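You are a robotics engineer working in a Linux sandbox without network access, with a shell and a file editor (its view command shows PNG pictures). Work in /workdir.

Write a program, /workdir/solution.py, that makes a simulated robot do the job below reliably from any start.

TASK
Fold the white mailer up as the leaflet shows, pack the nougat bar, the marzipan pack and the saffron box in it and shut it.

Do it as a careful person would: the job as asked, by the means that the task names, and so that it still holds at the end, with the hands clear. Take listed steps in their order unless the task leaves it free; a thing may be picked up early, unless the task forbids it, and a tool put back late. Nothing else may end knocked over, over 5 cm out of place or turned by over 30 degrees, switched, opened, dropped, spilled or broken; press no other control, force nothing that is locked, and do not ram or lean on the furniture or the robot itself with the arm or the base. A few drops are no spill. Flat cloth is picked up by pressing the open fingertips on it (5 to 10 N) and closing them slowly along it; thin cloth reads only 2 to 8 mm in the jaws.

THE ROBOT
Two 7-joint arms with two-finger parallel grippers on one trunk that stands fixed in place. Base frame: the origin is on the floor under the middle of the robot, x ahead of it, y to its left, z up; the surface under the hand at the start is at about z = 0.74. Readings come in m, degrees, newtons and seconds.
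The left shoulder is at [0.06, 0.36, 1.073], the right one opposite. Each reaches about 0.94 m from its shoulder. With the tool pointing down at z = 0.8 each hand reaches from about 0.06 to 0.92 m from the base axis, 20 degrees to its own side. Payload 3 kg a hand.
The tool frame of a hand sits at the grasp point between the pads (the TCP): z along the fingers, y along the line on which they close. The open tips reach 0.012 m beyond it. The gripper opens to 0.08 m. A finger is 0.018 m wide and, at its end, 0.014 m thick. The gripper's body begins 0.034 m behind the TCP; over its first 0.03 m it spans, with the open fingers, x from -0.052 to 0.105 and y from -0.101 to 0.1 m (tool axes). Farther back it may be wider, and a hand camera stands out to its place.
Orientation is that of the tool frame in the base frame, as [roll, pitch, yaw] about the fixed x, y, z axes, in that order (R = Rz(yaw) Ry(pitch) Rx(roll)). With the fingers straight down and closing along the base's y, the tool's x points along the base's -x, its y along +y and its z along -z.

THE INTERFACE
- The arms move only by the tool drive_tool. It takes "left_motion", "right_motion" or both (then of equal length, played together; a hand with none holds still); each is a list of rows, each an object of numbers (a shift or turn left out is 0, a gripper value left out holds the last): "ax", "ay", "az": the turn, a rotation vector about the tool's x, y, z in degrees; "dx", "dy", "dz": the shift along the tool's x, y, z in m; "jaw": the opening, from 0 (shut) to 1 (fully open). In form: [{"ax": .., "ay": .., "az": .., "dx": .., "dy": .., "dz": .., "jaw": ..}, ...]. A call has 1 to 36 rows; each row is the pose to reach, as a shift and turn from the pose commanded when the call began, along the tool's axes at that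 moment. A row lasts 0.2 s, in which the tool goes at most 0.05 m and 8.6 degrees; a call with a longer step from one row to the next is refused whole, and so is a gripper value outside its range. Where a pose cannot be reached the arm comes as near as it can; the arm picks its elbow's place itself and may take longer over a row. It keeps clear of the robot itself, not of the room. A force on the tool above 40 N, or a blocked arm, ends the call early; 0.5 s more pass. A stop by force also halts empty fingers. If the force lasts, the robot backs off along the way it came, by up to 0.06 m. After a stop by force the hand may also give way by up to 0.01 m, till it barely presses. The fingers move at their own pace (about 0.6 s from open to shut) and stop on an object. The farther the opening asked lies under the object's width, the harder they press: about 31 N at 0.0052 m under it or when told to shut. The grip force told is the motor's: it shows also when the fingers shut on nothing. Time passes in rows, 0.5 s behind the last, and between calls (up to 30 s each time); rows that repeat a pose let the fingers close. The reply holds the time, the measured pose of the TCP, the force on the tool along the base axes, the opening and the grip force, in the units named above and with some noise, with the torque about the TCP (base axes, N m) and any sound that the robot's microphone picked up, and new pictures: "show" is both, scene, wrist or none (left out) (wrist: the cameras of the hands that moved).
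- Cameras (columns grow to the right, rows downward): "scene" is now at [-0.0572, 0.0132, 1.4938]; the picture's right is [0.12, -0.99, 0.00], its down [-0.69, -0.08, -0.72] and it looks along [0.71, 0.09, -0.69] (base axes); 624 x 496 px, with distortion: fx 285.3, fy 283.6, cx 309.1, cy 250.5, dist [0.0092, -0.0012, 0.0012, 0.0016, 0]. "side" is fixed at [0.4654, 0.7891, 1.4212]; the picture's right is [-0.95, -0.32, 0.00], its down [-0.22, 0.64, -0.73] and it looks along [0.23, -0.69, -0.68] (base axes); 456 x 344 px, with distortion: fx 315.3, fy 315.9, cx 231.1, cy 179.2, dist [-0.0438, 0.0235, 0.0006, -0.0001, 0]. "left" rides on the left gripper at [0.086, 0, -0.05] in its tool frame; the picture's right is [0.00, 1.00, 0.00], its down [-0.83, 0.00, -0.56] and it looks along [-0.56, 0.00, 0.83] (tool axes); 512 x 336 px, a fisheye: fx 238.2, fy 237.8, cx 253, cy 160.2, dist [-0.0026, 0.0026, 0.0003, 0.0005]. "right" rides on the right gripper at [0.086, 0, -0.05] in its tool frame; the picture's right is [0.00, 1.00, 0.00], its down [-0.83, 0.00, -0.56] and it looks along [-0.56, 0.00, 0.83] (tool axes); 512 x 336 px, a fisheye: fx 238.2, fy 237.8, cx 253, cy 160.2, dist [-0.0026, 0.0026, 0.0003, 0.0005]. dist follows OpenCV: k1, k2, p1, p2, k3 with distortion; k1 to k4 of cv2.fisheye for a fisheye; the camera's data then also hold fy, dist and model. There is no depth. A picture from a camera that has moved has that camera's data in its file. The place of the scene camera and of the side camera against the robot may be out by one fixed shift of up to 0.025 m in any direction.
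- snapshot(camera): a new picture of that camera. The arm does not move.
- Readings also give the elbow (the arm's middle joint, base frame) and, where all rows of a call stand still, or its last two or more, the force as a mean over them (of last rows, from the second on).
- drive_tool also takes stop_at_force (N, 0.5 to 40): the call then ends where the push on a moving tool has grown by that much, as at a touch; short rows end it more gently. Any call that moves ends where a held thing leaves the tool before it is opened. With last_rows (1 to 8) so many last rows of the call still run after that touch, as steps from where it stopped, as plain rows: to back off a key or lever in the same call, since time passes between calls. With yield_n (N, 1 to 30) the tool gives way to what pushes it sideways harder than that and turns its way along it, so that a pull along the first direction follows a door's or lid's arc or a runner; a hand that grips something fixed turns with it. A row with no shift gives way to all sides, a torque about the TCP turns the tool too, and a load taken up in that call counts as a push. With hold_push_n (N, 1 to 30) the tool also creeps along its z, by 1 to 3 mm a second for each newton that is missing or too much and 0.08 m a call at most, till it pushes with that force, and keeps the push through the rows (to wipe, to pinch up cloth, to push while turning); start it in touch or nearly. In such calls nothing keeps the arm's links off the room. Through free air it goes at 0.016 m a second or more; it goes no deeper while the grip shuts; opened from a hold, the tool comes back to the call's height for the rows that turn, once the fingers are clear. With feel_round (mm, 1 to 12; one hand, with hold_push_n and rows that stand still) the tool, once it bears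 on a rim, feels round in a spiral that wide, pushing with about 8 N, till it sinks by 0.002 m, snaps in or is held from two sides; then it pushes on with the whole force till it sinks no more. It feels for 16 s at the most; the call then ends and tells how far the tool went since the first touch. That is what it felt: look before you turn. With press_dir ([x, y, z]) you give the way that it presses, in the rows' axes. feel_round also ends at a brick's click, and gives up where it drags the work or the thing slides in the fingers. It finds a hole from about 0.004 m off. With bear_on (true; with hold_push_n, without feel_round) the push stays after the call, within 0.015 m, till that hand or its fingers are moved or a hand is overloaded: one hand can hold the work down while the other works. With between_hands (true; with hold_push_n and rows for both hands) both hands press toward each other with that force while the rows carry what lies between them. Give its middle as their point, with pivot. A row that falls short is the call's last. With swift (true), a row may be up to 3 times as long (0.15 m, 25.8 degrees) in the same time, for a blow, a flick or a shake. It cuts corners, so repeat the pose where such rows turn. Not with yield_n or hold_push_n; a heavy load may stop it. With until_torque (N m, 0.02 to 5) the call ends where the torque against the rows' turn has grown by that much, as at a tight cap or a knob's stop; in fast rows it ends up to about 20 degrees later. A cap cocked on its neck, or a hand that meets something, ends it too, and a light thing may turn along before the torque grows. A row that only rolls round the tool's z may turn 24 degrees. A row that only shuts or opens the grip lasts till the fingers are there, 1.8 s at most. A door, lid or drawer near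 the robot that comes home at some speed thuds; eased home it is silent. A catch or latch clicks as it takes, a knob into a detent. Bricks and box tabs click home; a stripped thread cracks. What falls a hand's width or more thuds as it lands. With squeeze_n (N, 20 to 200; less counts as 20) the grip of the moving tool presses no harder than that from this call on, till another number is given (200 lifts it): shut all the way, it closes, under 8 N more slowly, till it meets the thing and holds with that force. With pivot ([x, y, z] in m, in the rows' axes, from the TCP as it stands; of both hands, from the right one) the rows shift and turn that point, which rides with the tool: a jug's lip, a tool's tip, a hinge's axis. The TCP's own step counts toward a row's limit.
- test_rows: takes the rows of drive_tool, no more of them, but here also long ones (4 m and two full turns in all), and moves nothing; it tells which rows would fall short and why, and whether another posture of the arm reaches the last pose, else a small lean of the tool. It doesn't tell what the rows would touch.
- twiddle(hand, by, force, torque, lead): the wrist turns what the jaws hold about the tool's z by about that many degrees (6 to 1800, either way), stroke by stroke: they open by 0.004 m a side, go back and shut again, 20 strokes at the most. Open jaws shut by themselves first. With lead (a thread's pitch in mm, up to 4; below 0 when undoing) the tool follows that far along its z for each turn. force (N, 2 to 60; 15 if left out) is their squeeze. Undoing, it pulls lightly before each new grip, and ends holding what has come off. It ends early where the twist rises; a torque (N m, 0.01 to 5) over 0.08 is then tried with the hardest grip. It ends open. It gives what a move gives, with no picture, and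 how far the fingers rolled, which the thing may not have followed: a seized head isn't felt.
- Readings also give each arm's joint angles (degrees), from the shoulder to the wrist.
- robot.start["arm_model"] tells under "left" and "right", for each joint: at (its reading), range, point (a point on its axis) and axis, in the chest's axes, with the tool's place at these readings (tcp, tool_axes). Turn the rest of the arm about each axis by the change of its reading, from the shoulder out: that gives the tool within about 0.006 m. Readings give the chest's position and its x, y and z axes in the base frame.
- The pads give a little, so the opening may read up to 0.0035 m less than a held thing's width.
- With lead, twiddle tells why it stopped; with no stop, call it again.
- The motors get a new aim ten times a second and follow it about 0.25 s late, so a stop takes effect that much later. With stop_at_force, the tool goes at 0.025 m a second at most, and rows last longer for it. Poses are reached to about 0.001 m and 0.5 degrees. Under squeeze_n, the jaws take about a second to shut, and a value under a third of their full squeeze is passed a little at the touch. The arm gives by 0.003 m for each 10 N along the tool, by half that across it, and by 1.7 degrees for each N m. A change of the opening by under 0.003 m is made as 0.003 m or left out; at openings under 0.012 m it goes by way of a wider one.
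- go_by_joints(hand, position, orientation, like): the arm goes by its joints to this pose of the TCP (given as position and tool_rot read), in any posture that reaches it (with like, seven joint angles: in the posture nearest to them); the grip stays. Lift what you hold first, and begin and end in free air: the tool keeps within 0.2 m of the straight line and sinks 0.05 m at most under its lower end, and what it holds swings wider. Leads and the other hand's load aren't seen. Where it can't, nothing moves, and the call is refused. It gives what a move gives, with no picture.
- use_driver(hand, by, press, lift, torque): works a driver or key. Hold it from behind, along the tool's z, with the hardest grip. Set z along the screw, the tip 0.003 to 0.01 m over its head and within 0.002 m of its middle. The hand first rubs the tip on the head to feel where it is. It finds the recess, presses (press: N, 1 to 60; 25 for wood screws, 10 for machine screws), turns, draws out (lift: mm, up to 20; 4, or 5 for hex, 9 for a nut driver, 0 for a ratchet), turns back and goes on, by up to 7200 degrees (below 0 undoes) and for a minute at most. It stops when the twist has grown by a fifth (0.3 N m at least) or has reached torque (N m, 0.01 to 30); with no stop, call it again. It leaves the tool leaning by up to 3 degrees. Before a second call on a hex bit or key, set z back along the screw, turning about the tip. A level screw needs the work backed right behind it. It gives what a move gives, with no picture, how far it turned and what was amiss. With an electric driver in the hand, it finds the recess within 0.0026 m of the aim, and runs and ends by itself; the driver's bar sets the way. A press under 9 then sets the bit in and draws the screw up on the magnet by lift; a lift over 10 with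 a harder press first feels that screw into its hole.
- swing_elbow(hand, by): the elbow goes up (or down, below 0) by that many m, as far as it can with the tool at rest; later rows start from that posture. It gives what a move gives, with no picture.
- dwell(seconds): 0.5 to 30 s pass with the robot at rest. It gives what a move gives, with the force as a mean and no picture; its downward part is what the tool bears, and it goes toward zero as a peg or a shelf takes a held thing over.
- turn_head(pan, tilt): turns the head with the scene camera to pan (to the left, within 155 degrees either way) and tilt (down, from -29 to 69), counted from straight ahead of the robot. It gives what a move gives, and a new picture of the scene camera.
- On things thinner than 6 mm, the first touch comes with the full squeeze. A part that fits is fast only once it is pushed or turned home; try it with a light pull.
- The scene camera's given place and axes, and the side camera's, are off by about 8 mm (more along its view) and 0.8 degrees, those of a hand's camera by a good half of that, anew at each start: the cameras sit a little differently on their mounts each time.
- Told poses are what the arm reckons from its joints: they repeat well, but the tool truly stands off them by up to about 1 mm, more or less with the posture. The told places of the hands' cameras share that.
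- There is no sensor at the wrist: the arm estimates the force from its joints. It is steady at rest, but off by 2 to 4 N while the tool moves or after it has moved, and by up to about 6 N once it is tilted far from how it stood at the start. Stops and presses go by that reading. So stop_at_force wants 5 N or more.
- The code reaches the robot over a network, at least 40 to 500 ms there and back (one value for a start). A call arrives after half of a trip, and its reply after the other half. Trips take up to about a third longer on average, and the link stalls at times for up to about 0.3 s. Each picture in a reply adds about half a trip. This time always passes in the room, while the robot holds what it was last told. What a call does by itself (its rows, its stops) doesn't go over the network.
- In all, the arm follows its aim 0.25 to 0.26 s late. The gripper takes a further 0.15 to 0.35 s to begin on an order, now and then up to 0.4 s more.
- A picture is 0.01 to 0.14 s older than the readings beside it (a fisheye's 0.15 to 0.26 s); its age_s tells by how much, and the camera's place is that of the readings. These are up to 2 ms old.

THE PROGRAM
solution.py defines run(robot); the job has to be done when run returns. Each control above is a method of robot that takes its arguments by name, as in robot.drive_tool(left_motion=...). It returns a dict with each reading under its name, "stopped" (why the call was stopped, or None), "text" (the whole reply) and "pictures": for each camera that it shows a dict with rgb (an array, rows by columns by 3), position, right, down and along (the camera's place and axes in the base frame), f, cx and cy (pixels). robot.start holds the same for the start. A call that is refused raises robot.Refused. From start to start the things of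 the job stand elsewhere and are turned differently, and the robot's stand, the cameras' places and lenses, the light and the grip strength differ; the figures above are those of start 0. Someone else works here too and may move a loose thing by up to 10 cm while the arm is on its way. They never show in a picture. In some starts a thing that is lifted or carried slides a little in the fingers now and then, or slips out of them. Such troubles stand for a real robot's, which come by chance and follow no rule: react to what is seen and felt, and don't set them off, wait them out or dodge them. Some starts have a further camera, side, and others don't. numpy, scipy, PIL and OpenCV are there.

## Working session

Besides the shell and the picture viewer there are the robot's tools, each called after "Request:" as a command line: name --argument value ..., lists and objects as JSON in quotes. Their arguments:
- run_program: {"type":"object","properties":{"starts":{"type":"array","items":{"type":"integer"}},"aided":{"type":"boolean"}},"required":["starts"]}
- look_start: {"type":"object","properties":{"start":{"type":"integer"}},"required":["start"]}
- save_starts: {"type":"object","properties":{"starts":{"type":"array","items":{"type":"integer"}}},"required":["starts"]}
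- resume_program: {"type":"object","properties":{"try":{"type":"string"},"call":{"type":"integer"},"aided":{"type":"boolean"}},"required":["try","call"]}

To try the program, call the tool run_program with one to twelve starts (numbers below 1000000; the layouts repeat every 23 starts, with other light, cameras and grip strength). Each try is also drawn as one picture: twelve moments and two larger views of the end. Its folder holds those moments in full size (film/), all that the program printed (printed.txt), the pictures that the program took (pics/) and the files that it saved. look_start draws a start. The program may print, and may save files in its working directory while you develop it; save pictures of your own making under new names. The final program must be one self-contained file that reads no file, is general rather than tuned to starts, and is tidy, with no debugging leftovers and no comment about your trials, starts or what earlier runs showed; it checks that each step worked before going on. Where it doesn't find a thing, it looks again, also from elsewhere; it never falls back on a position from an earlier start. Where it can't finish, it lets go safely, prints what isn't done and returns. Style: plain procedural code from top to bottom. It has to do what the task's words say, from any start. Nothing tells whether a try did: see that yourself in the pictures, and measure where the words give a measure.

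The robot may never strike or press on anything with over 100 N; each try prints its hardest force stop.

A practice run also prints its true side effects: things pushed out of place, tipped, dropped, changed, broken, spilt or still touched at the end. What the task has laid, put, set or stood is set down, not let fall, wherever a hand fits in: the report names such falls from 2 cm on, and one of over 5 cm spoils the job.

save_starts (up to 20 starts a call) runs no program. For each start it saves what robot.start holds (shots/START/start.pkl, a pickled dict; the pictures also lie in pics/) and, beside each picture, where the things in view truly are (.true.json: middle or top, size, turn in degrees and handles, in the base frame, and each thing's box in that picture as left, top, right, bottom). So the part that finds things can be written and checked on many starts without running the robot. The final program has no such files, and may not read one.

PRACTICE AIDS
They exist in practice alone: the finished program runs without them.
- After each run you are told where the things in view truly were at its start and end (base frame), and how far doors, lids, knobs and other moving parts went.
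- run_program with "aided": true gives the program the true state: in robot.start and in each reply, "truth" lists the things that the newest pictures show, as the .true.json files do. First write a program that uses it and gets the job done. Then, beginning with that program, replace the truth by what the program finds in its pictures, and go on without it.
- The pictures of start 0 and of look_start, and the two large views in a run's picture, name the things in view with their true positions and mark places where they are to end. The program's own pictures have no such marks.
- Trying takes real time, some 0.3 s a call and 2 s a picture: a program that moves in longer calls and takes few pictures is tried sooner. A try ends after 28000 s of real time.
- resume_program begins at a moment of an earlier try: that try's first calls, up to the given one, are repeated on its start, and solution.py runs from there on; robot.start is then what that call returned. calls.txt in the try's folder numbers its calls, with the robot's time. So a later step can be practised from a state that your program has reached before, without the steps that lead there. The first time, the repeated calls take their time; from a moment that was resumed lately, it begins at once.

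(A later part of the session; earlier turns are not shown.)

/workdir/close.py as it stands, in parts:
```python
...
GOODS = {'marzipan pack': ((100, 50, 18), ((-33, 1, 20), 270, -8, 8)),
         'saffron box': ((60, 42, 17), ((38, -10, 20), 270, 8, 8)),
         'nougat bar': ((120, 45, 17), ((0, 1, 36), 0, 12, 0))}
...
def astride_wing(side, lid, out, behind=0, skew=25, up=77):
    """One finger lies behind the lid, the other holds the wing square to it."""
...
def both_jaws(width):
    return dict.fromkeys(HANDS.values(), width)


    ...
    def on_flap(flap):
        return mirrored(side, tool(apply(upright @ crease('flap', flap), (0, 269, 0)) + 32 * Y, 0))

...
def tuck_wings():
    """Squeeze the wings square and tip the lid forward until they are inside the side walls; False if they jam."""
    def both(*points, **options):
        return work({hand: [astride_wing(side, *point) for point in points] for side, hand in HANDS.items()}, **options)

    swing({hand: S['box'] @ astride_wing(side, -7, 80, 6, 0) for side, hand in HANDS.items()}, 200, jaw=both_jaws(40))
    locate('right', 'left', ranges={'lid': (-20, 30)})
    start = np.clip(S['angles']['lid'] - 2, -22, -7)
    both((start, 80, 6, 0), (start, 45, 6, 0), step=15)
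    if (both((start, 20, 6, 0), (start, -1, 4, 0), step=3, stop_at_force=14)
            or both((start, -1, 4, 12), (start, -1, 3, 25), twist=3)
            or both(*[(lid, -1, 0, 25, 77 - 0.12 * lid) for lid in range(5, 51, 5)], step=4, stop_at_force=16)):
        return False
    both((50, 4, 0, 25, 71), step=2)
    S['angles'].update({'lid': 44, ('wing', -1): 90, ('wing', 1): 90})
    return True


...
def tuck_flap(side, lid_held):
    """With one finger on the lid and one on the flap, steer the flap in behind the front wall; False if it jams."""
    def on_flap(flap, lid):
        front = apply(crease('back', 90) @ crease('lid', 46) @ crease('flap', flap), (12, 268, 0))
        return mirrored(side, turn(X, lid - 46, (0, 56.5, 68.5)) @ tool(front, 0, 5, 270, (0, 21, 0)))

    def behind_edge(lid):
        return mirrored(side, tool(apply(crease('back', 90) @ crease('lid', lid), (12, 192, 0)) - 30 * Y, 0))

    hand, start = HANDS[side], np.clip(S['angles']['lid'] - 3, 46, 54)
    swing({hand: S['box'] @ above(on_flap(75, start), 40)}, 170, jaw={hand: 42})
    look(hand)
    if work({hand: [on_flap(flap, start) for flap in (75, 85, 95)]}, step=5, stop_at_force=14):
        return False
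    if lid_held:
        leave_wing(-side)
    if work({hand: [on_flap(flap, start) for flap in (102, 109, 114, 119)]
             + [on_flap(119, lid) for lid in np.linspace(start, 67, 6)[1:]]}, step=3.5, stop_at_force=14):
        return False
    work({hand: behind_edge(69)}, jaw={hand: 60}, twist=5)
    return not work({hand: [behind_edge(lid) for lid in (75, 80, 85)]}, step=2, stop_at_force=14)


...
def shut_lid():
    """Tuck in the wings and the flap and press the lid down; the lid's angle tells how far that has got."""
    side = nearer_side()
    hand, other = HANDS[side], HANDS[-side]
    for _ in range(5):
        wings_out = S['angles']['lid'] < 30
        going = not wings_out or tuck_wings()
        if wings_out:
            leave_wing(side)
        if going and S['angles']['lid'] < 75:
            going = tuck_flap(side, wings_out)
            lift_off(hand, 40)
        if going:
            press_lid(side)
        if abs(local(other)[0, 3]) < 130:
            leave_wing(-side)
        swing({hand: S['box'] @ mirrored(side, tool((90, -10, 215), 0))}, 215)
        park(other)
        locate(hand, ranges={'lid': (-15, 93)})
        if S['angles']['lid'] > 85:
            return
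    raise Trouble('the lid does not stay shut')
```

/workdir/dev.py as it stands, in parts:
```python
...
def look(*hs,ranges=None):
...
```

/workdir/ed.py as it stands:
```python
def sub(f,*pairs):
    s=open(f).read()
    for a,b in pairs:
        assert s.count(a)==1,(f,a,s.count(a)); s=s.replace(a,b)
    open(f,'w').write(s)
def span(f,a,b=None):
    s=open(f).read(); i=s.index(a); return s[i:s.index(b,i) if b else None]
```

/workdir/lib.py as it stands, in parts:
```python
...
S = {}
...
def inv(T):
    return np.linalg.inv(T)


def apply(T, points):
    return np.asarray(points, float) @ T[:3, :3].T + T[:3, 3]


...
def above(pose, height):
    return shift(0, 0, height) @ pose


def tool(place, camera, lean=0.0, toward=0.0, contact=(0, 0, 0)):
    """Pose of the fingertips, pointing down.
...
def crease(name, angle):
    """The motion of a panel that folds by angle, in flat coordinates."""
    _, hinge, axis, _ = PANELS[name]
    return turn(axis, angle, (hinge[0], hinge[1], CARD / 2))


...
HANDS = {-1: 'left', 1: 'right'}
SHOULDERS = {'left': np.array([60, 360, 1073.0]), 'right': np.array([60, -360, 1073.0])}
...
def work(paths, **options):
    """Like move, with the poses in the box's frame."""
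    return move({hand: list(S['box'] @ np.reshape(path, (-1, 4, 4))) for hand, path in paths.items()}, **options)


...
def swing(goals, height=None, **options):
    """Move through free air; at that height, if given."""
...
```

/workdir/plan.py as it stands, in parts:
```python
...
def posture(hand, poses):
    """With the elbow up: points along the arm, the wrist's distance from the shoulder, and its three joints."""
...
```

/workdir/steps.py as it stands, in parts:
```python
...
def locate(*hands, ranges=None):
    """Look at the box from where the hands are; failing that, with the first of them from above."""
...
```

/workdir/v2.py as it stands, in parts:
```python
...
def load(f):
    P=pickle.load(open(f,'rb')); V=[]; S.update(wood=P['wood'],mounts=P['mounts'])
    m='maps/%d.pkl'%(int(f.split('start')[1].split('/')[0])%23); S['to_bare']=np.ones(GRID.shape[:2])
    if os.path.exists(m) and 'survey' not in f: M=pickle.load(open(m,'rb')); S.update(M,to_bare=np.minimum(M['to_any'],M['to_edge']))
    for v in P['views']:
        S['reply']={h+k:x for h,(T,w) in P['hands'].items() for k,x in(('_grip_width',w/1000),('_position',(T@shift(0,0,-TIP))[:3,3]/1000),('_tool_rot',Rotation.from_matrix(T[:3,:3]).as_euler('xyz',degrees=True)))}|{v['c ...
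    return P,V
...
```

View /workdir/runs/103_start5/film.png

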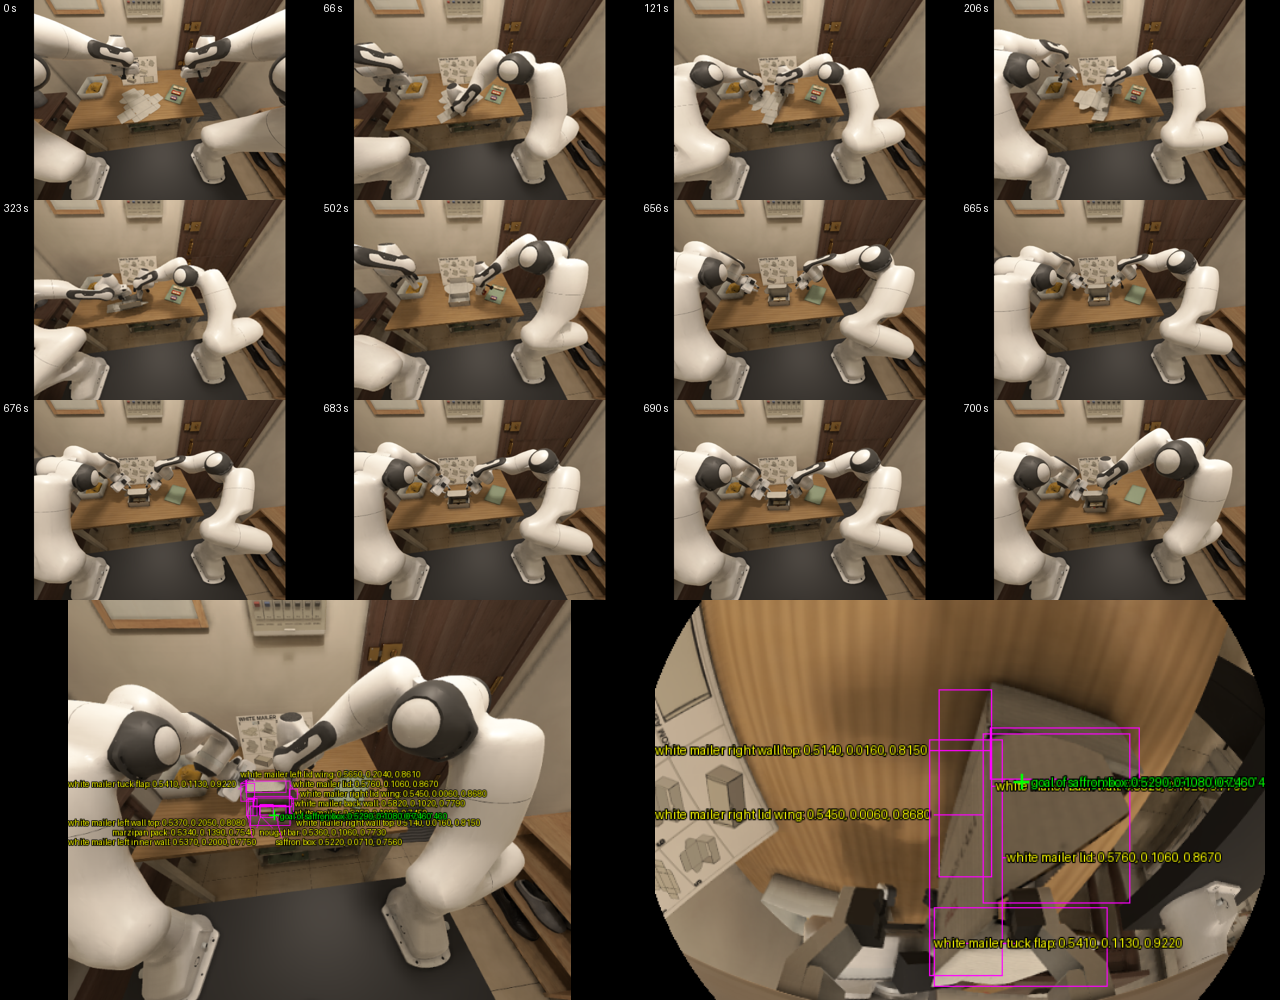

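```bash
cd /workdir && cat > t1.py <<'E'
import glob,pickle,re
src=''.join(open(f).read() for f in('lib.py','see.py','plan.py','steps.py','close.py')); exec(src)
for d in sorted(glob.glob('runs/09[3-9]*')+glob.glob('runs/1*')):
    out=[]
    for f in sorted(glob.glob(d+'/look_*_fold_wings.pkl')+glob.glob(d+'/look_*_tuck_wings.pkl')):
        M=pickle.load(open(f,'rb')); A=M['tangles']
        out.append('%s L%.0f%s W%.0f/%.0f'%(f.split('_')[-2][0],A['lid'],'' if 'lid' in M['seen'] else '?',A['wing',-1],A['wing',1]))
    if out: print(d[5:],*out,sep=' | ')
for skew in (0,12,25):
    for lid in (-7,5,50):
        side=1;T=astride_wing(1,lid,-1,0,skew,77-0.12*max(lid,0)); L=inv(crease('back',89)@crease('lid',lid))@T
        P={k:apply(L,[(x,k*(20+y),-z) for x in (-9,9) for y in (0,14) for z in (0,18)]) for k in(1,-1)}
        fr,re_=sorted(P.values(),key=lambda p:-p[:,2].mean())
        W=apply(T,[(x,k*(20+y),-z) for x in (-9,9) for y in (0,14) for z in (0,18) for k in (1,-1)])
        print(skew,lid,'front contact',fr[fr[:,0].argmin()].round(),'front z',fr[:,2].min().round(),fr[:,2].max().round(),'rear inmost',re_[re_[:,0].argmin()].round(),'rear top',re_[re_[:,2].argmax()].round(),'lowest',W[:,2].min().round())
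E
python3 t1.py
```

```text
093_start3 | f L-59 W1/0 | f L-59? W51/45
094_start3 | t L1 W50/45
096_start2 | f L-61? W49/48 | t L-61? W49/48
096_start8 | f L-48? W48/48 | t L-48? W48/48
097_start14 | f L-49? W49/47
098_start12 | f L-62? W48/48 | t L-62? W48/48
099_start1 | f L-62? W48/48 | t L-62? W48/48
099_start16 | f L-63? W48/48 | t L-63? W48/48 | t L-4? W49/49
099_start6 | f L-63? W49/47 | t L-63? W49/47
101_start0 | f L-61? W49/47 | t L-61? W49/47
101_start17 | f L-63? W48/47 | t L-63? W48/47
101_start3 | f L-63? W49/46 | t L-63? W49/46
101_start4 | f L-61? W50/46 | t L-61? W49/46
102_start13 | f L-55? W47/49 | t L-55? W47/49
102_start5 | f L-55? W50/47 | t L-55? W50/47 | t L8? W51/50 | t L8? W51/50 | t L8? W51/50
102_start7 | f L-56? W50/46 | t L-56? W50/46
102_start9 | f L-57? W48/48 | t L-57? W48/48
103_start5 | t L3? W51/44
0 -7 front contact [ 88. 201.  40.] front z 39.0 54.0 rear inmost [ 88. 201.  -0.] rear top [ 99. 187.   0.] lowest 129.0
0 5 front contact [ 88. 200.  38.] front z 37.0 54.0 rear inmost [ 88. 195.  -2.] rear top [ 99. 182.   0.] lowest 126.0
0 50 front contact [ 88. 192.  29.] front z 24.0 48.0 rear inmost [ 88. 174.  -6.] rear top [ 99. 162.   0.] lowest 75.0
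12 -7 front contact [ 88. 202.  39.] front z 34.0 53.0 rear inmost [ 76. 200. -14.] rear top [ 79. 201.   0.] lowest 128.0
12 5 front contact [ 88. 201.  39.] front z 34.0 52.0 rear inmost [ 76. 194. -14.] rear top [ 79. 196.   0.] lowest 126.0
12 50 front contact [ 88. 194.  31.] front z 23.0 47.0 rear inmost [ 76. 170. -16.] rear top [ 91. 162.   0.] lowest 75.0
25 -7 front contact [ 88. 202.  36.] front z 26.0 49.0 rear inmost [ 65. 200. -13.] rear top [ 71. 201.   0.] lowest 128.0
25 5 front contact [ 88. 201.  36.] front z 26.0 49.0 rear inmost [ 65. 195. -13.] rear top [ 71. 197.   0.] lowest 127.0
25 50 front contact [ 88. 195.  30.] front z 20.0 44.0 rear inmost [ 65. 173. -13.] rear top [ 81. 164.  -0.] lowest 78.0
```

```bash
cd /workdir && python3 - <<'E'
from ed import sub
sub('close.py',
('''    swing({hand: S['box'] @ astride_wing(side, -7, 80, 6, 0) for side, hand in HANDS.items()}, 200, jaw=both_jaws(40))
    locate('right', 'left', ranges={'lid': (-20, 30)})
    start = np.clip(S['angles']['lid'] - 2, -22, -7)
''','''    start = np.clip(S['angles']['lid'] - 5, -15, 1)
    swing({hand: S['box'] @ astride_wing(side, start, 80, 6, 0) for side, hand in HANDS.items()}, 200, jaw=both_jaws(46))
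    locate('right', 'left')
'''),
('''(start, -1, 4, 0), step=3, stop_at_force=14)
            or both((start, -1, 4, 12), (start, -1, 3, 25), twist=3)
''','''(start, -1, 6, 0), step=3, stop_at_force=14)
            or both((start, -1.5, 6, 12), twist=3) or both((start, -1, 3, 25), twist=3, jaw=both_jaws(40))
'''))
E
grep -E "tuck_|shut_lid|fold_wings" runs/099_start16/log.txt; ls runs/099_start16/look* | tail -8; cat v6.py
```

```text
251 fold_wings ok 80/89 was [ 0 -2] 0 err [-0.8 -0.9] 0.7   rI=87(+3) 
264 tuck_wings ok 63/109 was [ -3 -10] -3 err [-1.7 -1.4] -0.6   rI=87(+3) 
274 shut_lid ok 52/63 was [ 0 32] -0 err [-0.3 -0.5] -0.3   FW=90 L=8(+52) TF=82(+3) rT=95(-5) rI=85(+5) rW=50(-3) 
277 tuck_flap FAIL 10/48 was [0 0] -0 err [-0.2 -0.4] -0.1   FW=90 L=11(+50) TF=96(-11) lT=95(-5) rT=95(-5) rI=85(+5) rW=50(-3) 
284 shut_lid ok 71/73 was [ 0 -6] -0 err [-0.2 -1.3] 0.4   FW=90 L=-4 rT=94(-4) rI=86(+4) 
288 tuck_wings ok 81/116 was [ 0 -2] 0 err [3.9 0.5] -0.2   lT=94(-4) lI=86(+4) rT=94(-4) rI=86(+4) 
297 tuck_flap ok 59/64 was [1 2] -1 err [-0.2 -2. ] -0.0   FW=90 L=44 lT=94(-4) lI=86(+4) 
309 shut_lid ok 95/96 was [ 0 -2] 1 err [-0.2 -0.8] -0.1   FW=89 L=90 lT=94(-4) rT=94(-4) rI=86(+4) 
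runs/099_start16/look_32_fold_wings.pkl
runs/099_start16/look_33_tuck_wings.pkl
runs/099_start16/look_34_shut_lid.pkl
runs/099_start16/look_35_tuck_flap.pkl
runs/099_start16/look_36_shut_lid.pkl
runs/099_start16/look_37_tuck_wings.pkl
runs/099_start16/look_38_tuck_flap.pkl
runs/099_start16/look_39_shut_lid.pkl
# v6.py RUN N... : replay looks exactly; left estimate, right truth
from v2 import *
def replay2(f):
    P,V=load(f); n=len(set(v['camera'] for v in V)); V=V[-n:]
    S.update(box=P['box'],angles=dict(P['angles'])); it=iter(V); pic=v1.picture; v1.picture=lambda h:next(it)
    ok=look(*[v['camera'] for v in V],ranges=P['ranges']); v1.picture=pic; return P,V,ok
if __name__=='__main__':
  rows=[]
  for a in sys.argv[1:]:
    r,n=a.split(':'); f=glob.glob('runs/%s*/look_%02d_*'%(r,int(n)))[0]; P,V,ok=replay2(f); E=inv(P['tfloor'])@S['box']
    print(a,ok,E[:2,3],'%.1f'%heading(E)," ".join("%s:%d/%d@%.0f(%.0f)"%(k if isinstance(k,str) else "lr"[k[1]>0]+k[0].replace(" ",""),*v,S["angles"][k],P['tangles'].get(k,0)) for k,v in S["shown"].items() if v[1]))
    rows+=[draw(v,1.0) for v in V]
  rows+=[0*rows[0]]*(-len(rows)%3*(len(rows)>3)); cv2.imwrite('m.png',np.vstack([np.hstack(rows[k:k+3]) for k in range(0,len(rows),3)]))
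```

```bash
cd /workdir && python3 v6.py 099_start16:34 099_start16:36 099_start16:39 102_start5:40 102_start5:42 099_start16:38 2>&1 | cut -c1-420
```

```text
099_start16:34 True [-0.3 -0.5] -0.3 front:5/5@90(90) lid:20/20@61(8) router:25/26@90(90) rwing:2/12@47(50)
099_start16:36 True [-0.2 -1.3] 0.4 front:14/15@90(90) back:1/1@90(89) lid:8/9@-6(-4) flap:7/7@85(86) router:41/41@90(90)
099_start16:39 True [-0.2 -0.8] -0.1 front:13/13@90(89) back:1/1@90(91) lid:40/40@88(90) router:41/42@90(90)
102_start5:40 True [-3.8  9.1] -6.7 front:13/24@90(90) back:1/1@90(90) router:12/41@90(90) rwing:8/15@48(50)
102_start5:42 True [-0.8  1.5] -0.7 front:25/40@90(90) flap:9/9@83(82) router:40/42@90(90) rwing:26/26@50(50)
099_start16:38 True [-0.2 -2. ] -0.0 back:1/1@90(91) lid:25/25@42(44) flap:16/17@84(86) rtop:17/17@90(94) rwing:0/4@90(88)
```

View /workdir/m.png

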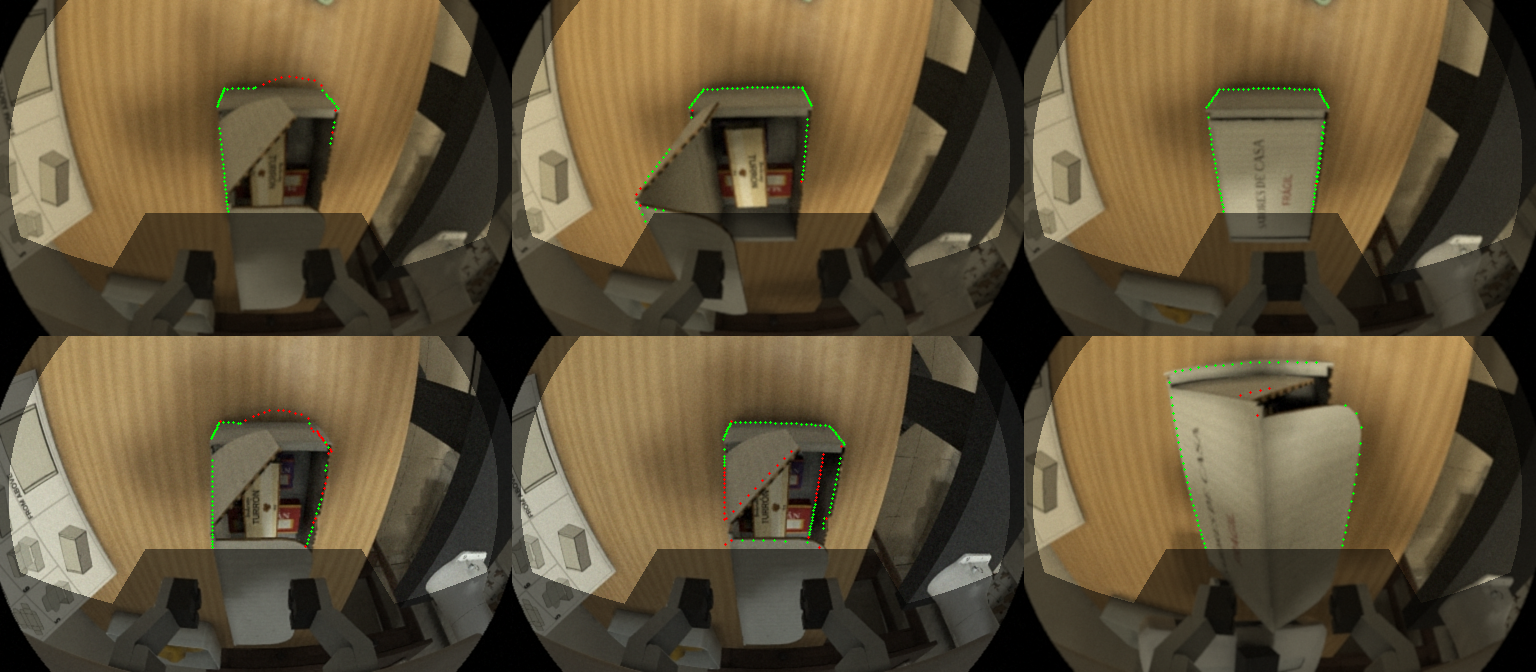

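```bash
cd /workdir && python3 - <<'E'
from ed import sub
sub('close.py',
('''    start = np.clip(S['angles']['lid'] - 5, -15, 1)
''','''    start = np.clip(S['angles']['lid'] - 5, -15, 1)
    S['angles'].update({('wing', -1): 48, ('wing', 1): 48})
'''),
('''    swing({hand: S['box'] @ above(on_flap(75, start), 40)}, 170, jaw={hand: 42})
    look(hand)
''','''    swing({hand: S['box'] @ above(on_flap(75, start), 85)}, 210, jaw={hand: 42})
    if work({hand: above(on_flap(75, start), 40)}, stop_at_force=14):
        return False
    look(hand)
'''),
('''        locate(hand, ranges={'lid': (-15, 93)})
''','''        locate(hand, ranges={'lid': (-15, 93 if S['angles']['wing', 1] == 90 else 12)})
'''))
E
./mk
```

```text
(no output)
```

Request:
run_program --starts '[27,29,33,34]' --aided true

```text
start 27: the program ran to its end; ended at 585 s after 292 calls; force stops 0; side effects: none; picture: runs/104_start27/film.png
truly, at the start (base frame, m): white mailer middle [0.636, 0.171, 0.741], turned -25.0 degrees; nougat bar middle [0.652, -0.266, 0.754], turned -105.0 degrees; white mailer inside top [0.638, 0.175, 0.743], turned -25.0 degrees; marzipan pack middle [0.57, -0.244, 0.755], turned -105.0 degrees; saffron box middle [0.488, -0.222, 0.754], turned -105.0 degrees; white mailer back wall middle [0.674, 0.253, 0.741], turned to -0.0 degrees (shut 90.0, open 0.0); white mailer front wall middle [0.598, 0.09, 0.741], turned to 0.0 degrees (shut 90.0, open 0.0); white mailer left outer wall middle [0.516, 0.227, 0.741], turned to -0.0 degrees (shut 90.0, open 0.0); white mailer left back ear middle [0.564, 0.302, 0.741], turned to 0.0 degrees (shut 90.0, open 0.0); white mailer left front ear middle [0.49, 0.141, 0.741], turned to -0.0 degrees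 (shut 90.0, open 0.0); white mailer right outer wall middle [0.756, 0.116, 0.741], turned to -0.0 degrees (shut 90.0, open 0.0); white mailer left wall top middle [0.483, 0.242, 0.741], turned to 0.0 degrees (shut 90.0, open 0.0); white mailer right back ear middle [0.782, 0.201, 0.741], turned to 0.0 degrees (shut 90.0, open 0.0); white mailer right front ear middle [0.708, 0.04, 0.741], turned to -0.0 degrees (shut 90.0, open 0.0); white mailer lid middle [0.711, 0.333, 0.741], turned to -0.0 degrees (shut 90.0, open 0.0); white mailer left inner wall middle [0.45, 0.257, 0.741], turned to 0.0 degrees (shut 90.0, open 0.0)
truly, at the end (base frame, m): white mailer middle [0.57, 0.102, 0.741], turned -92.0 degrees; nougat bar middle [0.575, 0.098, 0.769], turned -92.0 degrees; white mailer inside top [0.574, 0.102, 0.743], turned -92.0 degrees; marzipan pack middle [0.575, 0.136, 0.752], turned 178.0 degrees; saffron box middle [0.561, 0.063, 0.751], turned 180.0 degrees; white mailer right wall top middle [0.566, 0.007, 0.808], turned to 92.2 degrees (shut 90.0, open 0.0); white mailer lid middle [0.57, 0.102, 0.806], turned to 91.1 degrees (shut 90.0, open 0.0); white mailer right lid wing middle [0.567, 0.015, 0.782], turned to 89.1 degrees (shut 90.0, open 0.0); white mailer right inner wall middle [0.566, 0.011, 0.775], turned to 87.2 degrees (shut 90.0, open 0.0); white mailer right outer wall middle [0.566, 0.004, 0.775], turned to 89.6 degrees (shut 90.0, open 0.0); white mailer right front ear middle [0.534, 0.009, 0.774], turned to 89.5 degrees (shut 90.0, open 0.0); white mailer right back ear middle [0.597, 0.006, 0.773], turned to 89.5 degrees (shut 90.0, open 0.0); white mailer tuck flap middle [0.516, 0.105, 0.774], turned to 88.6 degrees (shut 90.0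, open 0.0); white mailer front wall middle [0.513, 0.105, 0.775], turned to 89.3 degrees (shut 90.0, open 0.0); white mailer back wall middle [0.626, 0.1, 0.775], turned to 91.1 degrees (shut 90.0, open 0.0); white mailer left wall top middle [0.574, 0.197, 0.808], turned to 90.8 degrees (shut 90.0, open 0.0)
truly, parts that move: white mailer back wall turns from 90 (shut) to 0 (open) degrees: -0 at the start, -0 to 91.6 on the way, 91.1 at the end; white mailer front wall turns from 90 (shut) to 0 (open) degrees: 0 at the start, 0 to 152.3 on the way, 89.3 at the end; white mailer left outer wall turns from 90 (shut) to 0 (open) degrees: -0 at the start, -0 to 90.4 on the way, 89.6 at the end; white mailer left back ear turns from 90 (shut) to 0 (open) degrees: 0 at the start, 0 to 120.8 on the way, 89.5 at the end; white mailer left front ear turns from 90 (shut) to 0 (open) degrees: -0 at the start, -37.4 to 164.6 on the way, 89.5 at the end; white mailer right outer wall turns from 90 (shut) to 0 (open) degrees: -0 at the start, -0 to 90.4 on the way, 89.6 at the end; white mailer left wall top turns from 90 (shut) to 0 (open) degrees: 0 at the start, 0 to 97.7 on the way, 90.8 at the end; white mailer right back ear turns from 90 (shut) to 0 (open) degrees: 0 at the start, 0 to 171.7 on the way, 89.5 at the end

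start 29: the program ran to its end; ended at 644 s after 294 calls; force stops 0; side effects: none; picture: runs/104_start29/film.png
truly, at the start (base frame, m): white mailer middle [0.555, 0.249, 0.741], turned -98.0 degrees; nougat bar middle [0.699, -0.276, 0.754], turned -156.0 degrees; white mailer inside top [0.559, 0.249, 0.743], turned -98.0 degrees; marzipan pack middle [0.664, -0.198, 0.755], turned -156.0 degrees; saffron box middle [0.629, -0.12, 0.754], turned -156.0 degrees; white mailer front wall middle [0.466, 0.261, 0.741], turned to 0.0 degrees (shut 90.0, open 0.0); white mailer left front ear middle [0.483, 0.38, 0.741], turned to -0.0 degrees (shut 90.0, open 0.0); white mailer left outer wall middle [0.572, 0.38, 0.741], turned to -0.0 degrees (shut 90.0, open 0.0); white mailer left wall top middle [0.577, 0.417, 0.741], turned to 0.0 degrees (shut 90.0, open 0.0); white mailer back wall middle [0.644, 0.237, 0.741], turned to -0.0 degrees (shut 90.0, open 0.0); white mailer right front ear middle [0.451, 0.142, 0.741], turned to -0.0 degrees (shut 90.0, open 0.0); white mailer left back ear middle [0.659, 0.357, 0.741], turned to 0.0 degrees (shut 90.0, open 0.0); white mailer left inner wall middle [0.582, 0.453, 0.741], turned to 0.0 degrees (shut 90.0, open 0.0); white mailer right outer wall middle [0.538, 0.118, 0.741], turned to -0.0 degrees (shut 90.0, open 0.0); goods tray middle [0.664, -0.198, 0.746], turned -156.0 degrees; white mailer right back ear middle [0.627, 0.119, 0.741], turned to 0.0 degrees (shut 90.0, open 0.0)
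truly, at the end (base frame, m): white mailer middle [0.568, 0.102, 0.741], turned -93.0 degrees; nougat bar middle [0.572, 0.1, 0.769], turned -93.0 degrees; white mailer inside top [0.572, 0.102, 0.743], turned -93.0 degrees; marzipan pack middle [0.572, 0.137, 0.752], turned 178.0 degrees; saffron box middle [0.56, 0.065, 0.751], turned 179.0 degrees; white mailer right wall top middle [0.564, 0.007, 0.808], turned to 92.2 degrees (shut 90.0, open 0.0); white mailer lid middle [0.568, 0.102, 0.806], turned to 91.3 degrees (shut 90.0, open 0.0); white mailer right lid wing middle [0.565, 0.015, 0.781], turned to 89.1 degrees (shut 90.0, open 0.0); white mailer right inner wall middle [0.564, 0.011, 0.775], turned to 87.2 degrees (shut 90.0, open 0.0); white mailer right outer wall middle [0.564, 0.004, 0.775], turned to 89.6 degrees (shut 90.0, open 0.0); white mailer right front ear middle [0.532, 0.009, 0.774], turned to 89.5 degrees (shut 90.0, open 0.0); white mailer right back ear middle [0.594, 0.006, 0.773], turned to 89.5 degrees (shut 90.0, open 0.0); white mailer front wall middle [0.511, 0.105, 0.775], turned to 89.3 degrees (shut 90.0, open 0.0); white mailer tuck flap middle [0.514, 0.105, 0.774], turned to 88.3 degrees (shut 90.0, open 0.0); white mailer back wall middle [0.624, 0.1, 0.775], turned to 91.1 degrees (shut 90.0, open 0.0); white mailer left wall top middle [0.572, 0.197, 0.809], turned to 89.8 degrees (shut 90.0, open 0.0)
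truly, parts that move: white mailer front wall turns from 90 (shut) to 0 (open) degrees: 0 at the start, 0 to 151.6 on the way, 89.3 at the end; white mailer left front ear turns from 90 (shut) to 0 (open) degrees: -0 at the start, -35 to 161 on the way, 89.5 at the end; white mailer left outer wall turns from 90 (shut) to 0 (open) degrees: -0 at the start, -0 to 90.4 on the way, 89.6 at the end; white mailer left wall top turns from 90 (shut) to 0 (open) degrees: 0 at the start, 0 to 89.9 on the way, 89.8 at the end; white mailer back wall turns from 90 (shut) to 0 (open) degrees: -0 at the start, -0 to 92.1 on the way, 91.1 at the end; white mailer right front ear turns from 90 (shut) to 0 (open) degrees: -0 at the start, -35 to 170.9 on the way, 89.5 at the end; white mailer left back ear turns from 90 (shut) to 0 (open) degrees: 0 at the start, 0 to 120 on the way, 89.5 at the end; white mailer left inner wall turns from 90 (shut) to 0 (open) degrees: 0 at the start, 0 to 110.6 on the way, 89.6 at the end

start 33: the program ran to its end; ended at 504 s after 236 calls; force stops 0; side effects: none; picture: runs/104_start33/film.png
truly, at the start (base frame, m): white mailer middle [0.677, 0.221, 0.741], turned -47.0 degrees; nougat bar middle [0.84, -0.095, 0.754], turned -40.0 degrees; white mailer inside top [0.68, 0.224, 0.743], turned -47.0 degrees; marzipan pack middle [0.785, -0.16, 0.755], turned -40.0 degrees; saffron box middle [0.73, -0.224, 0.754], turned -40.0 degrees; white mailer left front ear middle [0.531, 0.249, 0.741], turned to -0.0 degrees (shut 90.0, open 0.0); white mailer left wall top middle [0.562, 0.345, 0.741], turned to -0.0 degrees (shut 90.0, open 0.0); white mailer left inner wall middle [0.538, 0.371, 0.741], turned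 to 0.0 degrees (shut 90.0, open 0.0); white mailer left outer wall middle [0.587, 0.318, 0.741], turned to -0.0 degrees (shut 90.0, open 0.0); white mailer left back ear middle [0.661, 0.369, 0.741], turned to 0.0 degrees (shut 90.0, open 0.0); white mailer front wall middle [0.611, 0.16, 0.741], turned to 0.0 degrees (shut 90.0, open 0.0); goods tray middle [0.785, -0.16, 0.746], turned -40.0 degrees; white mailer back wall middle [0.743, 0.282, 0.741], turned to -0.0 degrees (shut 90.0, open 0.0); white mailer left lid wing middle [0.732, 0.424, 0.741], turned to 0.0 degrees (shut 90.0, open 0.0); white mailer right front ear middle [0.694, 0.073, 0.741], turned to -0.0 degrees (shut 90.0, open 0.0); white mailer lid middle [0.808, 0.342, 0.741], turned to -0.0 degrees (shut 90.0, open 0.0)
truly, at the end (base frame, m): white mailer middle [0.57, 0.099, 0.741], turned -89.0 degrees; nougat bar middle [0.84, -0.095, 0.754], turned -40.0 degrees; white mailer inside top [0.574, 0.099, 0.743], turned -89.0 degrees; marzipan pack middle [0.574, 0.132, 0.752], turned 0.0 degrees; saffron box middle [0.565, 0.06, 0.751], turned 0.0 degrees; goods tray middle [0.785, -0.16, 0.746], turned -40.0 degrees; white mailer right lid wing middle [0.674, -0.012, 0.839], turned to 0.1 degrees (shut 90.0, open 0.0); white mailer tuck flap middle [0.72, 0.101, 0.9], turned to 51.5 degrees (shut 90.0, open 0.0); white mailer lid middle [0.673, 0.1, 0.839], turned to -55.3 degrees (shut 90.0, open 0.0); white mailer right back ear middle [0.603, 0.004, 0.774], turned to 89.5 degrees (shut 90.0, open 0.0); white mailer left lid wing middle [0.671, 0.212, 0.839], turned to -0.8 degrees (shut 90.0, open 0.0); white mailer right wall top middle [0.571, 0.003, 0.808], turned to 90.8 degrees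 (shut 90.0, open 0.0); white mailer left wall top middle [0.569, 0.194, 0.809], turned to 88.0 degrees (shut 90.0, open 0.0); white mailer right outer wall middle [0.571, 0.0, 0.775], turned to 89.6 degrees (shut 90.0, open 0.0); white mailer right inner wall middle [0.571, 0.007, 0.775], turned to 88.5 degrees (shut 90.0, open 0.0); white mailer back wall middle [0.627, 0.099, 0.775], turned to 89.3 degrees (shut 90.0, open 0.0)
truly, parts that move: white mailer left front ear turns from 90 (shut) to 0 (open) degrees: -0 at the start, -34.4 to 165.4 on the way, 89.5 at the end; white mailer left wall top turns from 90 (shut) to 0 (open) degrees: -0 at the start, -0 to 89.1 on the way, 88 at the end; white mailer left inner wall turns from 90 (shut) to 0 (open) degrees: 0 at the start, 0 to 110.1 on the way, 91.3 at the end; white mailer left outer wall turns from 90 (shut) to 0 (open) degrees: -0 at the start, -0.4 to 90.4 on the way, 89.6 at the end; white mailer left back ear turns from 90 (shut) to 0 (open) degrees: 0 at the start, 0 to 120.8 on the way, 89.5 at the end; white mailer front wall turns from 90 (shut) to 0 (open) degrees: 0 at the start, -0.4 to 151.4 on the way, 89.4 at the end; white mailer back wall turns from 90 (shut) to 0 (open) degrees: -0 at the start, -0 to 92.4 on the way, 89.3 at the end; white mailer left lid wing turns from 90 (shut) to 0 (open) degrees: 0 at the start, -0.8 to 1.9 on the way, -0.8 at the end

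start 34: the program ran to its end; ended at 659 s after 292 calls; force stops 0; side effects: none; picture: runs/104_start34/film.png
truly, at the start (base frame, m): white mailer middle [0.582, -0.038, 0.741], turned 39.0 degrees; nougat bar middle [0.558, -0.394, 0.754], turned 138.0 degrees; white mailer inside top [0.58, -0.035, 0.743], turned 39.0 degrees; marzipan pack middle [0.615, -0.331, 0.755], turned 138.0 degrees; saffron box middle [0.672, -0.269, 0.754], turned 138.0 degrees; white mailer right outer wall middle [0.685, 0.045, 0.741], turned to -0.0 degrees (shut 90.0, open 0.0); white mailer right wall top middle [0.714, 0.068, 0.741], turned to 0.0 degrees (shut 90.0, open 0.0); white mailer right back ear middle [0.62, 0.106, 0.741], turned to 0.0 degrees (shut 90.0, open 0.0); white mailer right front ear middle [0.731, -0.032, 0.741], turned to -0.0 degrees (shut 90.0, open 0.0); white mailer right inner wall middle [0.742, 0.09, 0.741], turned to 0.0 degrees (shut 90.0, open 0.0); white mailer back wall middle [0.526, 0.032, 0.741], turned to -0.0 degrees (shut 90.0, open 0.0); white mailer front wall middle [0.638, -0.108, 0.741], turned to 0.0 degrees (shut 90.0, open 0.0); goods tray middle [0.615, -0.331, 0.746], turned 138.0 degrees; white mailer right lid wing middle [0.558, 0.171, 0.741], turned to 0.0 degrees (shut 90.0, open 0.0); white mailer lid middle [0.47, 0.101, 0.741], turned to -0.0 degrees (shut 90.0, open 0.0); white mailer left outer wall middle [0.479, -0.121, 0.741], turned to -0.0 degrees (shut 90.0, open 0.0)
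truly, at the end (base frame, m): white mailer middle [0.614, 0.019, 0.741], turned -91.0 degrees; nougat bar middle [0.621, 0.019, 0.769], turned -91.0 degrees; white mailer inside top [0.618, 0.019, 0.743], turned -91.0 degrees; marzipan pack middle [0.618, 0.053, 0.752], turned 180.0 degrees; saffron box middle [0.608, -0.02, 0.751], turned 180.0 degrees; white mailer right wall top middle [0.613, -0.076, 0.808], turned to 91.5 degrees (shut 90.0, open 0.0); white mailer lid middle [0.615, 0.019, 0.807], turned to 90.5 degrees (shut 90.0, open 0.0); white mailer right lid wing middle [0.614, -0.069, 0.782], turned to 89.1 degrees (shut 90.0, open 0.0); white mailer right inner wall middle [0.613, -0.073, 0.775], turned to 87.9 degrees (shut 90.0, open 0.0); white mailer right outer wall middle [0.613, -0.08, 0.775], turned to 89.6 degrees (shut 90.0, open 0.0); white mailer right front ear middle [0.581, -0.076, 0.774], turned to 89.5 degrees (shut 90.0, open 0.0); white mailer right back ear middle [0.644, -0.077, 0.773], turned to 89.5 degrees (shut 90.0, open 0.0); white mailer tuck flap middle [0.561, 0.02, 0.775], turned to 89.1 degrees (shut 90.0, open 0.0); white mailer front wall middle [0.558, 0.02, 0.775], turned to 89.3 degrees (shut 90.0, open 0.0); white mailer back wall middle [0.67, 0.018, 0.775], turned to 91.1 degrees (shut 90.0, open 0.0); white mailer left wall top middle [0.616, 0.114, 0.808], turned to 91.2 degrees (shut 90.0, open 0.0)
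truly, parts that move: white mailer right outer wall turns from 90 (shut) to 0 (open) degrees: -0 at the start, -0 to 90.3 on the way, 89.6 at the end; white mailer right wall top turns from 90 (shut) to 0 (open) degrees: 0 at the start, 0 to 98.2 on the way, 91.5 at the end; white mailer right back ear turns from 90 (shut) to 0 (open) degrees: 0 at the start, -0.9 to 172 on the way, 89.5 at the end; white mailer right front ear turns from 90 (shut) to 0 (open) degrees: -0 at the start, -35.2 to 171.5 on the way, 89.5 at the end; white mailer right inner wall turns from 90 (shut) to 0 (open) degrees: 0 at the start, 0 to 109.5 on the way, 87.9 at the end; white mailer back wall turns from 90 (shut) to 0 (open) degrees: -0 at the start, -0 to 92.1 on the way, 91.1 at the end; white mailer front wall turns from 90 (shut) to 0 (open) degrees: 0 at the start, 0 to 151.6 on the way, 89.3 at the end; white mailer right lid wing turns from 90 (shut) to 0 (open) degrees: 0 at the start, 0 to 93.8 on the way, 89.1 at the end
```

```bash
cd /workdir; tail -22 runs/104_start33/log.txt | cut -c1-220; for s in 27 29 34; do echo == $s; grep -E "good|FAIL|tuck|shut_lid|end|TROU" runs/104_start$s/log.txt | cut -c1-170; done
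```

```text
107 close_left_side ok 65/82 was [ 2 -2] 1 err [1.6 1.7] 0.3 tilt [1 1] est 0  L=-27 lO=-0(+8) 
128 close_left_side ok 73/78 was [-1 -1] -0 err [0.3 1. ] -0.9   FW=88 L=-13 lT=82(+8) lI=98(-8) 
134 fold_flap ok 63/64 was [1 2] -1 err [ 0.2 -1.4] -0.1   FW=88 L=-55 lT=82(+8) lI=98(-8) 
135 slide [580 150] 100
141 fold_right_ears ok 45/87 was [-1  0] -0 err [-1.9  1.7] 0.5   FW=88 L=-55 
144 slide [580 150] 100
148 fold_right_ears ok 39/41 was [-2  0] -0 err [ 1.3 -0.5] 0.4   FW=88 L=-55 
155 ears_in ok 54/63 was [ 1 -1] 1 err [2.4 0.5] 0.4   FW=88 rFE=89 rBE=88 
176 slide [570 100] -90
183 pack_goods ok 87/88 was [-1  1] -0 err [1.4 0.3] -0.2   FW=89 L=-55 
187 good marzipan pack 0.53 [ 785 -160  755] (array([-2.7, -3.2]), -4)
189 good marzipan pack 0.80 [ 785 -160  755] (array([1.9, 0.6]), 1)
199 lay_in ok 86/92 was [1 1] -0 err [-0.  -0.5] -0.2   FW=89 L=-55 
207 lay_in ok 63/64 was [ 0 -1] -0 err [ 0.  -0.9] -0.1   FW=89 L=-55 
209 good saffron box 0.62 [ 730 -225  754] (array([11.3, -1.2]), 88)
211 good saffron box 0.68 [ 730 -225  754] (array([-0.9,  1.6]), 2)
213 good saffron box 0.76 [ 730 -225  754] (array([0.8, 0.4]), -2)
223 lay_in ok 121/127 was [ 0 -1] -0 err [-0.2  0.9] -0.1   FW=89 L=-55 
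230 lay_in ok 91/91 was [0 0] -0 err [-0.3  0.8] -0.0   FW=89 L=-55 
232 good nougat bar 0.58 [840 -95 754] (array([-0.2,  0.8]), -2)
233 TROUBLE in pack_goods right hand out of reach, approached as far as the arm can: row 7 (row 7: the arm is stretched; short by 0.035 m and 7.0 degrees)
236 end l[-299  -27  270] F[ 1 -1  0] w24 r[221 257 128] F[ 0 -1  0] w63 box [0 0 0] [0 0 0] | L=-55 TF=52 mar[-33   4  12] saf[38 -6 11]
== 27
93 prebend_left ok 162/167 was [1 0] 0 err [-0.7 -0.3] -0.2   FW=90 lFE=84(-3) lBE=61(+23) 
175 pack_goods ok 67/68 was [ 0 -1] -0 err [-0.1  0.5] -0.1   FW=89 L=-56 rI=87(+3) 
179 good marzipan pack 0.62 [ 570 -244  755] (array([-0.2, -1.1]), 4)
181 good marzipan pack 0.77 [ 570 -244  755] (array([-2.2, -1.6]), -2)
199 good saffron box 0.82 [ 488 -222  754] (array([-0.6,  0.4]), -2)
201 good saffron box 0.78 [ 488 -222  754] (array([-1.3, -0.9]), -2)
219 good nougat bar 0.70 [ 652 -266  754] (array([-1.2,  0.7]), -2)
221 good nougat bar 0.75 [ 652 -266  754] (array([-2.5, -0.2]), -2)
266 tuck_wings ok 74/99 was [-2 -3] 0 err [-1.7 -0.5] 0.1   rI=87(+3) 
277 tuck_flap ok 65/65 was [0 0] 0 err [-0.5 -1.9] -0.1   FW=90 L=45 
289 shut_lid ok 98/100 was [0 1] 1 err [-0.5  0. ] -0.0   FW=89 L=91(-3) rI=87(+3) 
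292 end l[-397  -68  280] F[ 1 -1  0] w40 r[ 90  -8 215] F[ 0  0 -1] w0 box [0 0 0] [0 0 0] | FW=89 L=91 TF=89 rW=89 mar[-34   4  12] saf[40 -7 11] nou[ 4  5 29]
== 29
94 prebend_left ok 152/161 was [0 0] -0 err [-0.6 -0.8] -0.2   FW=90 lBE=62(-4) 
174 pack_goods ok 88/91 was [0 0] -0 err [ 0.  -0.4] -0.1   FW=89 L=-56 rI=87(+3) 
178 good marzipan pack 0.59 [ 664 -198  755] (array([-0.5,  0.2]), 3)
180 good marzipan pack 0.69 [ 664 -198  755] (array([-0.7, -0.3]), 0)
200 good saffron box 0.65 [ 629 -120  754] (array([-0.5,  0.2]), -8)
202 good saffron box 0.79 [ 629 -120  754] (array([-0.4, -0.9]), -2)
222 good nougat bar 0.73 [ 699 -276  754] (array([ 0.1, -1.1]), -2)
224 good nougat bar 0.80 [ 699 -276  754] (array([-0.9, -0.7]), 0)
268 tuck_wings ok 68/100 was [ 0 -5] -0 err [-3.1 -1. ] -0.1   rI=87(+3) 
279 tuck_flap ok 64/64 was [-1  1] 1 err [ 0.1 -2.6] -0.0   FW=90 L=44 
291 shut_lid ok 99/100 was [-1  1] 1 err [-0.5 -0.9] 0.0   FW=89 L=91(-3) rI=87(+3) 
294 end l[-399  -65  279] F[0 0 1] w40 r[ 90  -8 215] F[-1  0 -1] w0 box [1 1 0] [0 0 0] | FW=89 L=91 TF=88 rW=89 mar[-35   3  12] saf[38 -6 11] nou[ 2  4 29]
== 34
93 prebend_left ok 162/168 was [1 2] 0 err [-0.7  0. ] -0.5   FW=90 lFE=84(-3) 
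175 pack_goods ok 79/82 was [-1  0] -0 err [-0.7  1.2] -0.1   FW=89 L=-56 
179 good marzipan pack 0.57 [ 615 -331  755] (array([2.9, 2. ]), -2)
181 good marzipan pack 0.83 [ 615 -331  755] (array([-1.7,  0.4]), -2)
199 good saffron box 0.64 [ 672 -269  754] (array([-1.2, -1.7]), 3)
201 good saffron box 0.77 [ 672 -269  754] (array([-0.8, -1.4]), 0)
221 good nougat bar 0.74 [ 558 -394  754] (array([ 0.5, -4.3]), 0)
223 good nougat bar 0.80 [ 558 -394  754] (array([ 0., -0.]), 0)
266 tuck_wings ok 70/100 was [-2 -3] 0 err [-2.9  0.2] -0.5    
277 tuck_flap ok 63/63 was [-2 -2] -1 err [-0.2 -1.6] -0.2   FW=90 L=47(-3) 
289 shut_lid ok 97/98 was [ 0 -2] 1 err [-0.7  0.6] -0.1   FW=89 L=90 
292 end l[-398 -103  280] F[ 2  1 -1] w40 r[ 91 -12 216] F[ 1  2 -1] w0 box [ 1 -1  0] [0 0 0] | FW=89 L=90 TF=89 rW=89 mar[-34   3  12] saf[39 -6 11] nou[ 0  7 29]
```

```bash
cd /workdir && cat > t2.py <<'E'
import glob,json
src=''.join(open(f).read() for f in('lib.py','see.py','plan.py','steps.py','close.py')); exec(src)
for k in range(23):
    th={}
    for f in glob.glob('shots/%d/pics/*.true.json'%k)+glob.glob('shots/%d/*.true.json'%k):
        J=json.load(open(f)); J=J if isinstance(J,list) else J.get('things') or J.get('truth')
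        for t in J: th[t['name']]=t
    o=[]
    for n in GOODS:
        if n in th:
            c=np.array(th[n]['centre'])*1000; T=tool((c[0],c[1],750),th[n]['yaw']); d=c[:2]-SHOULDERS['right'][:2]
            o.append('%s %4d %4d span %3d/%3d rel %2d'%(n[:3],c[0],c[1],posture('right',T)[1],posture('right',above(T,100))[1],abs((th[n]['yaw']-np.degrees(np.arctan2(d[1],d[0]))+90)%180-90)))
    print(k,*o,sep=' | ')
print(th.get('goods tray'))
E
python3 t2.py
```

```text
0 | mar  630 -172 span 522/512 rel 45 | saf  591 -248 span 465/454 rel 38 | nou  668  -96 span 583/574 rel 50
1 | mar  570 -229 span 450/438 rel 79 | saf  485 -235 span 369/355 rel 77 | nou  654 -223 span 531/521 rel 81
2 | mar  588 -269 span 459/447 rel 85 | saf  503 -277 span 376/362 rel 84 | nou  673 -262 span 542/532 rel 85
3 | mar  577  -92 span 504/494 rel 16 | saf  637 -153 span 534/525 rel 24 | nou  518  -31 span 486/475 rel  8
4 | mar  570 -244 span 446/435 rel 62 | saf  488 -222 span 375/361 rel 57 | nou  652 -266 span 521/511 rel 65
5 | mar  666 -316 span 529/519 rel 53 | saf  594 -271 span 464/453 rel 48 | nou  739 -361 span 599/591 rel 58
6 | mar  664 -198 span 546/537 rel  8 | saf  629 -120 span 539/529 rel  1 | nou  699 -276 span 565/556 rel 16
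7 | mar  680 -180 span 566/557 rel 65 | saf  596 -168 span 491/481 rel 62 | nou  764 -192 span 643/635 rel 68
8 | mar  648  -98 span 564/555 rel 23 | saf  650 -183 span 537/527 rel 15 | nou  647  -13 span 602/593 rel 29
9 | mar  601 -248 span 475/464 rel 15 | saf  562 -172 span 459/448 rel  6 | nou  639 -324 span 502/492 rel 23
10 | mar  785 -160 span 671/664 rel 55 | saf  730 -224 span 604/595 rel 51 | nou  840  -95 span 742/735 rel 58
11 | mar  615 -331 span 478/467 rel 44 | saf  673 -269 span 541/531 rel 50 | nou  558 -394 span 423/411 rel 38
12 | mar  588 -116 span 503/493 rel 85 | saf  668  -86 span 587/578 rel 85 | nou  508 -145 span 421/408 rel 84
13 | mar  725 -231 span 597/589 rel 18 | saf  684 -157 span 577/568 rel 10 | nou  765 -306 span 627/619 rel 24
14 | mar  466 -114 span 399/386 rel 41 | saf  452 -198 span 351/336 rel 32 | nou  481  -30 span 458/446 rel 48
15 | mar  606 -126 span 516/506 rel 35 | saf  534  -82 span 472/461 rel 28 | nou  679 -170 span 568/559 rel 41
16 | mar  554 -278 span 424/412 rel 49 | saf  627 -322 span 490/480 rel 55 | nou  481 -235 span 365/351 rel 42
17 | mar  649 -140 span 550/540 rel 56 | saf  566 -121 span 482/471 rel 51 | nou  732 -160 span 621/613 rel 60
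18 | mar  593 -225 span 472/461 rel 87 | saf  510 -243 span 390/376 rel 87 | nou  676 -208 span 555/546 rel 88
19 | mar  699 -362 span 560/551 rel  9 | saf  711 -446 span 577/568 rel 16 | nou  686 -278 span 552/543 rel  1
20 | mar  552 -336 span 417/404 rel 18 | saf  521 -256 span 397/384 rel  8 | nou  583 -415 span 449/437 rel 27
21 | mar  476 -148 span 392/378 rel 21 | saf  540 -203 span 429/417 rel 30 | nou  411  -93 span 367/353 rel 11
22 | mar  652 -106 span 565/556 rel 52 | saf  570  -85 span 501/491 rel 47 | nou  735 -126 span 634/626 rel 56
{'name': 'goods tray', 'centre': [0.652, -0.106, 0.746], 'size': [0.17, 0.27, 0.012], 'yaw': -104.0, 'tilt': 0, 'foot_top_z': [0.74, 0.752], 'box': [-4, 53, 84, 195]}
```

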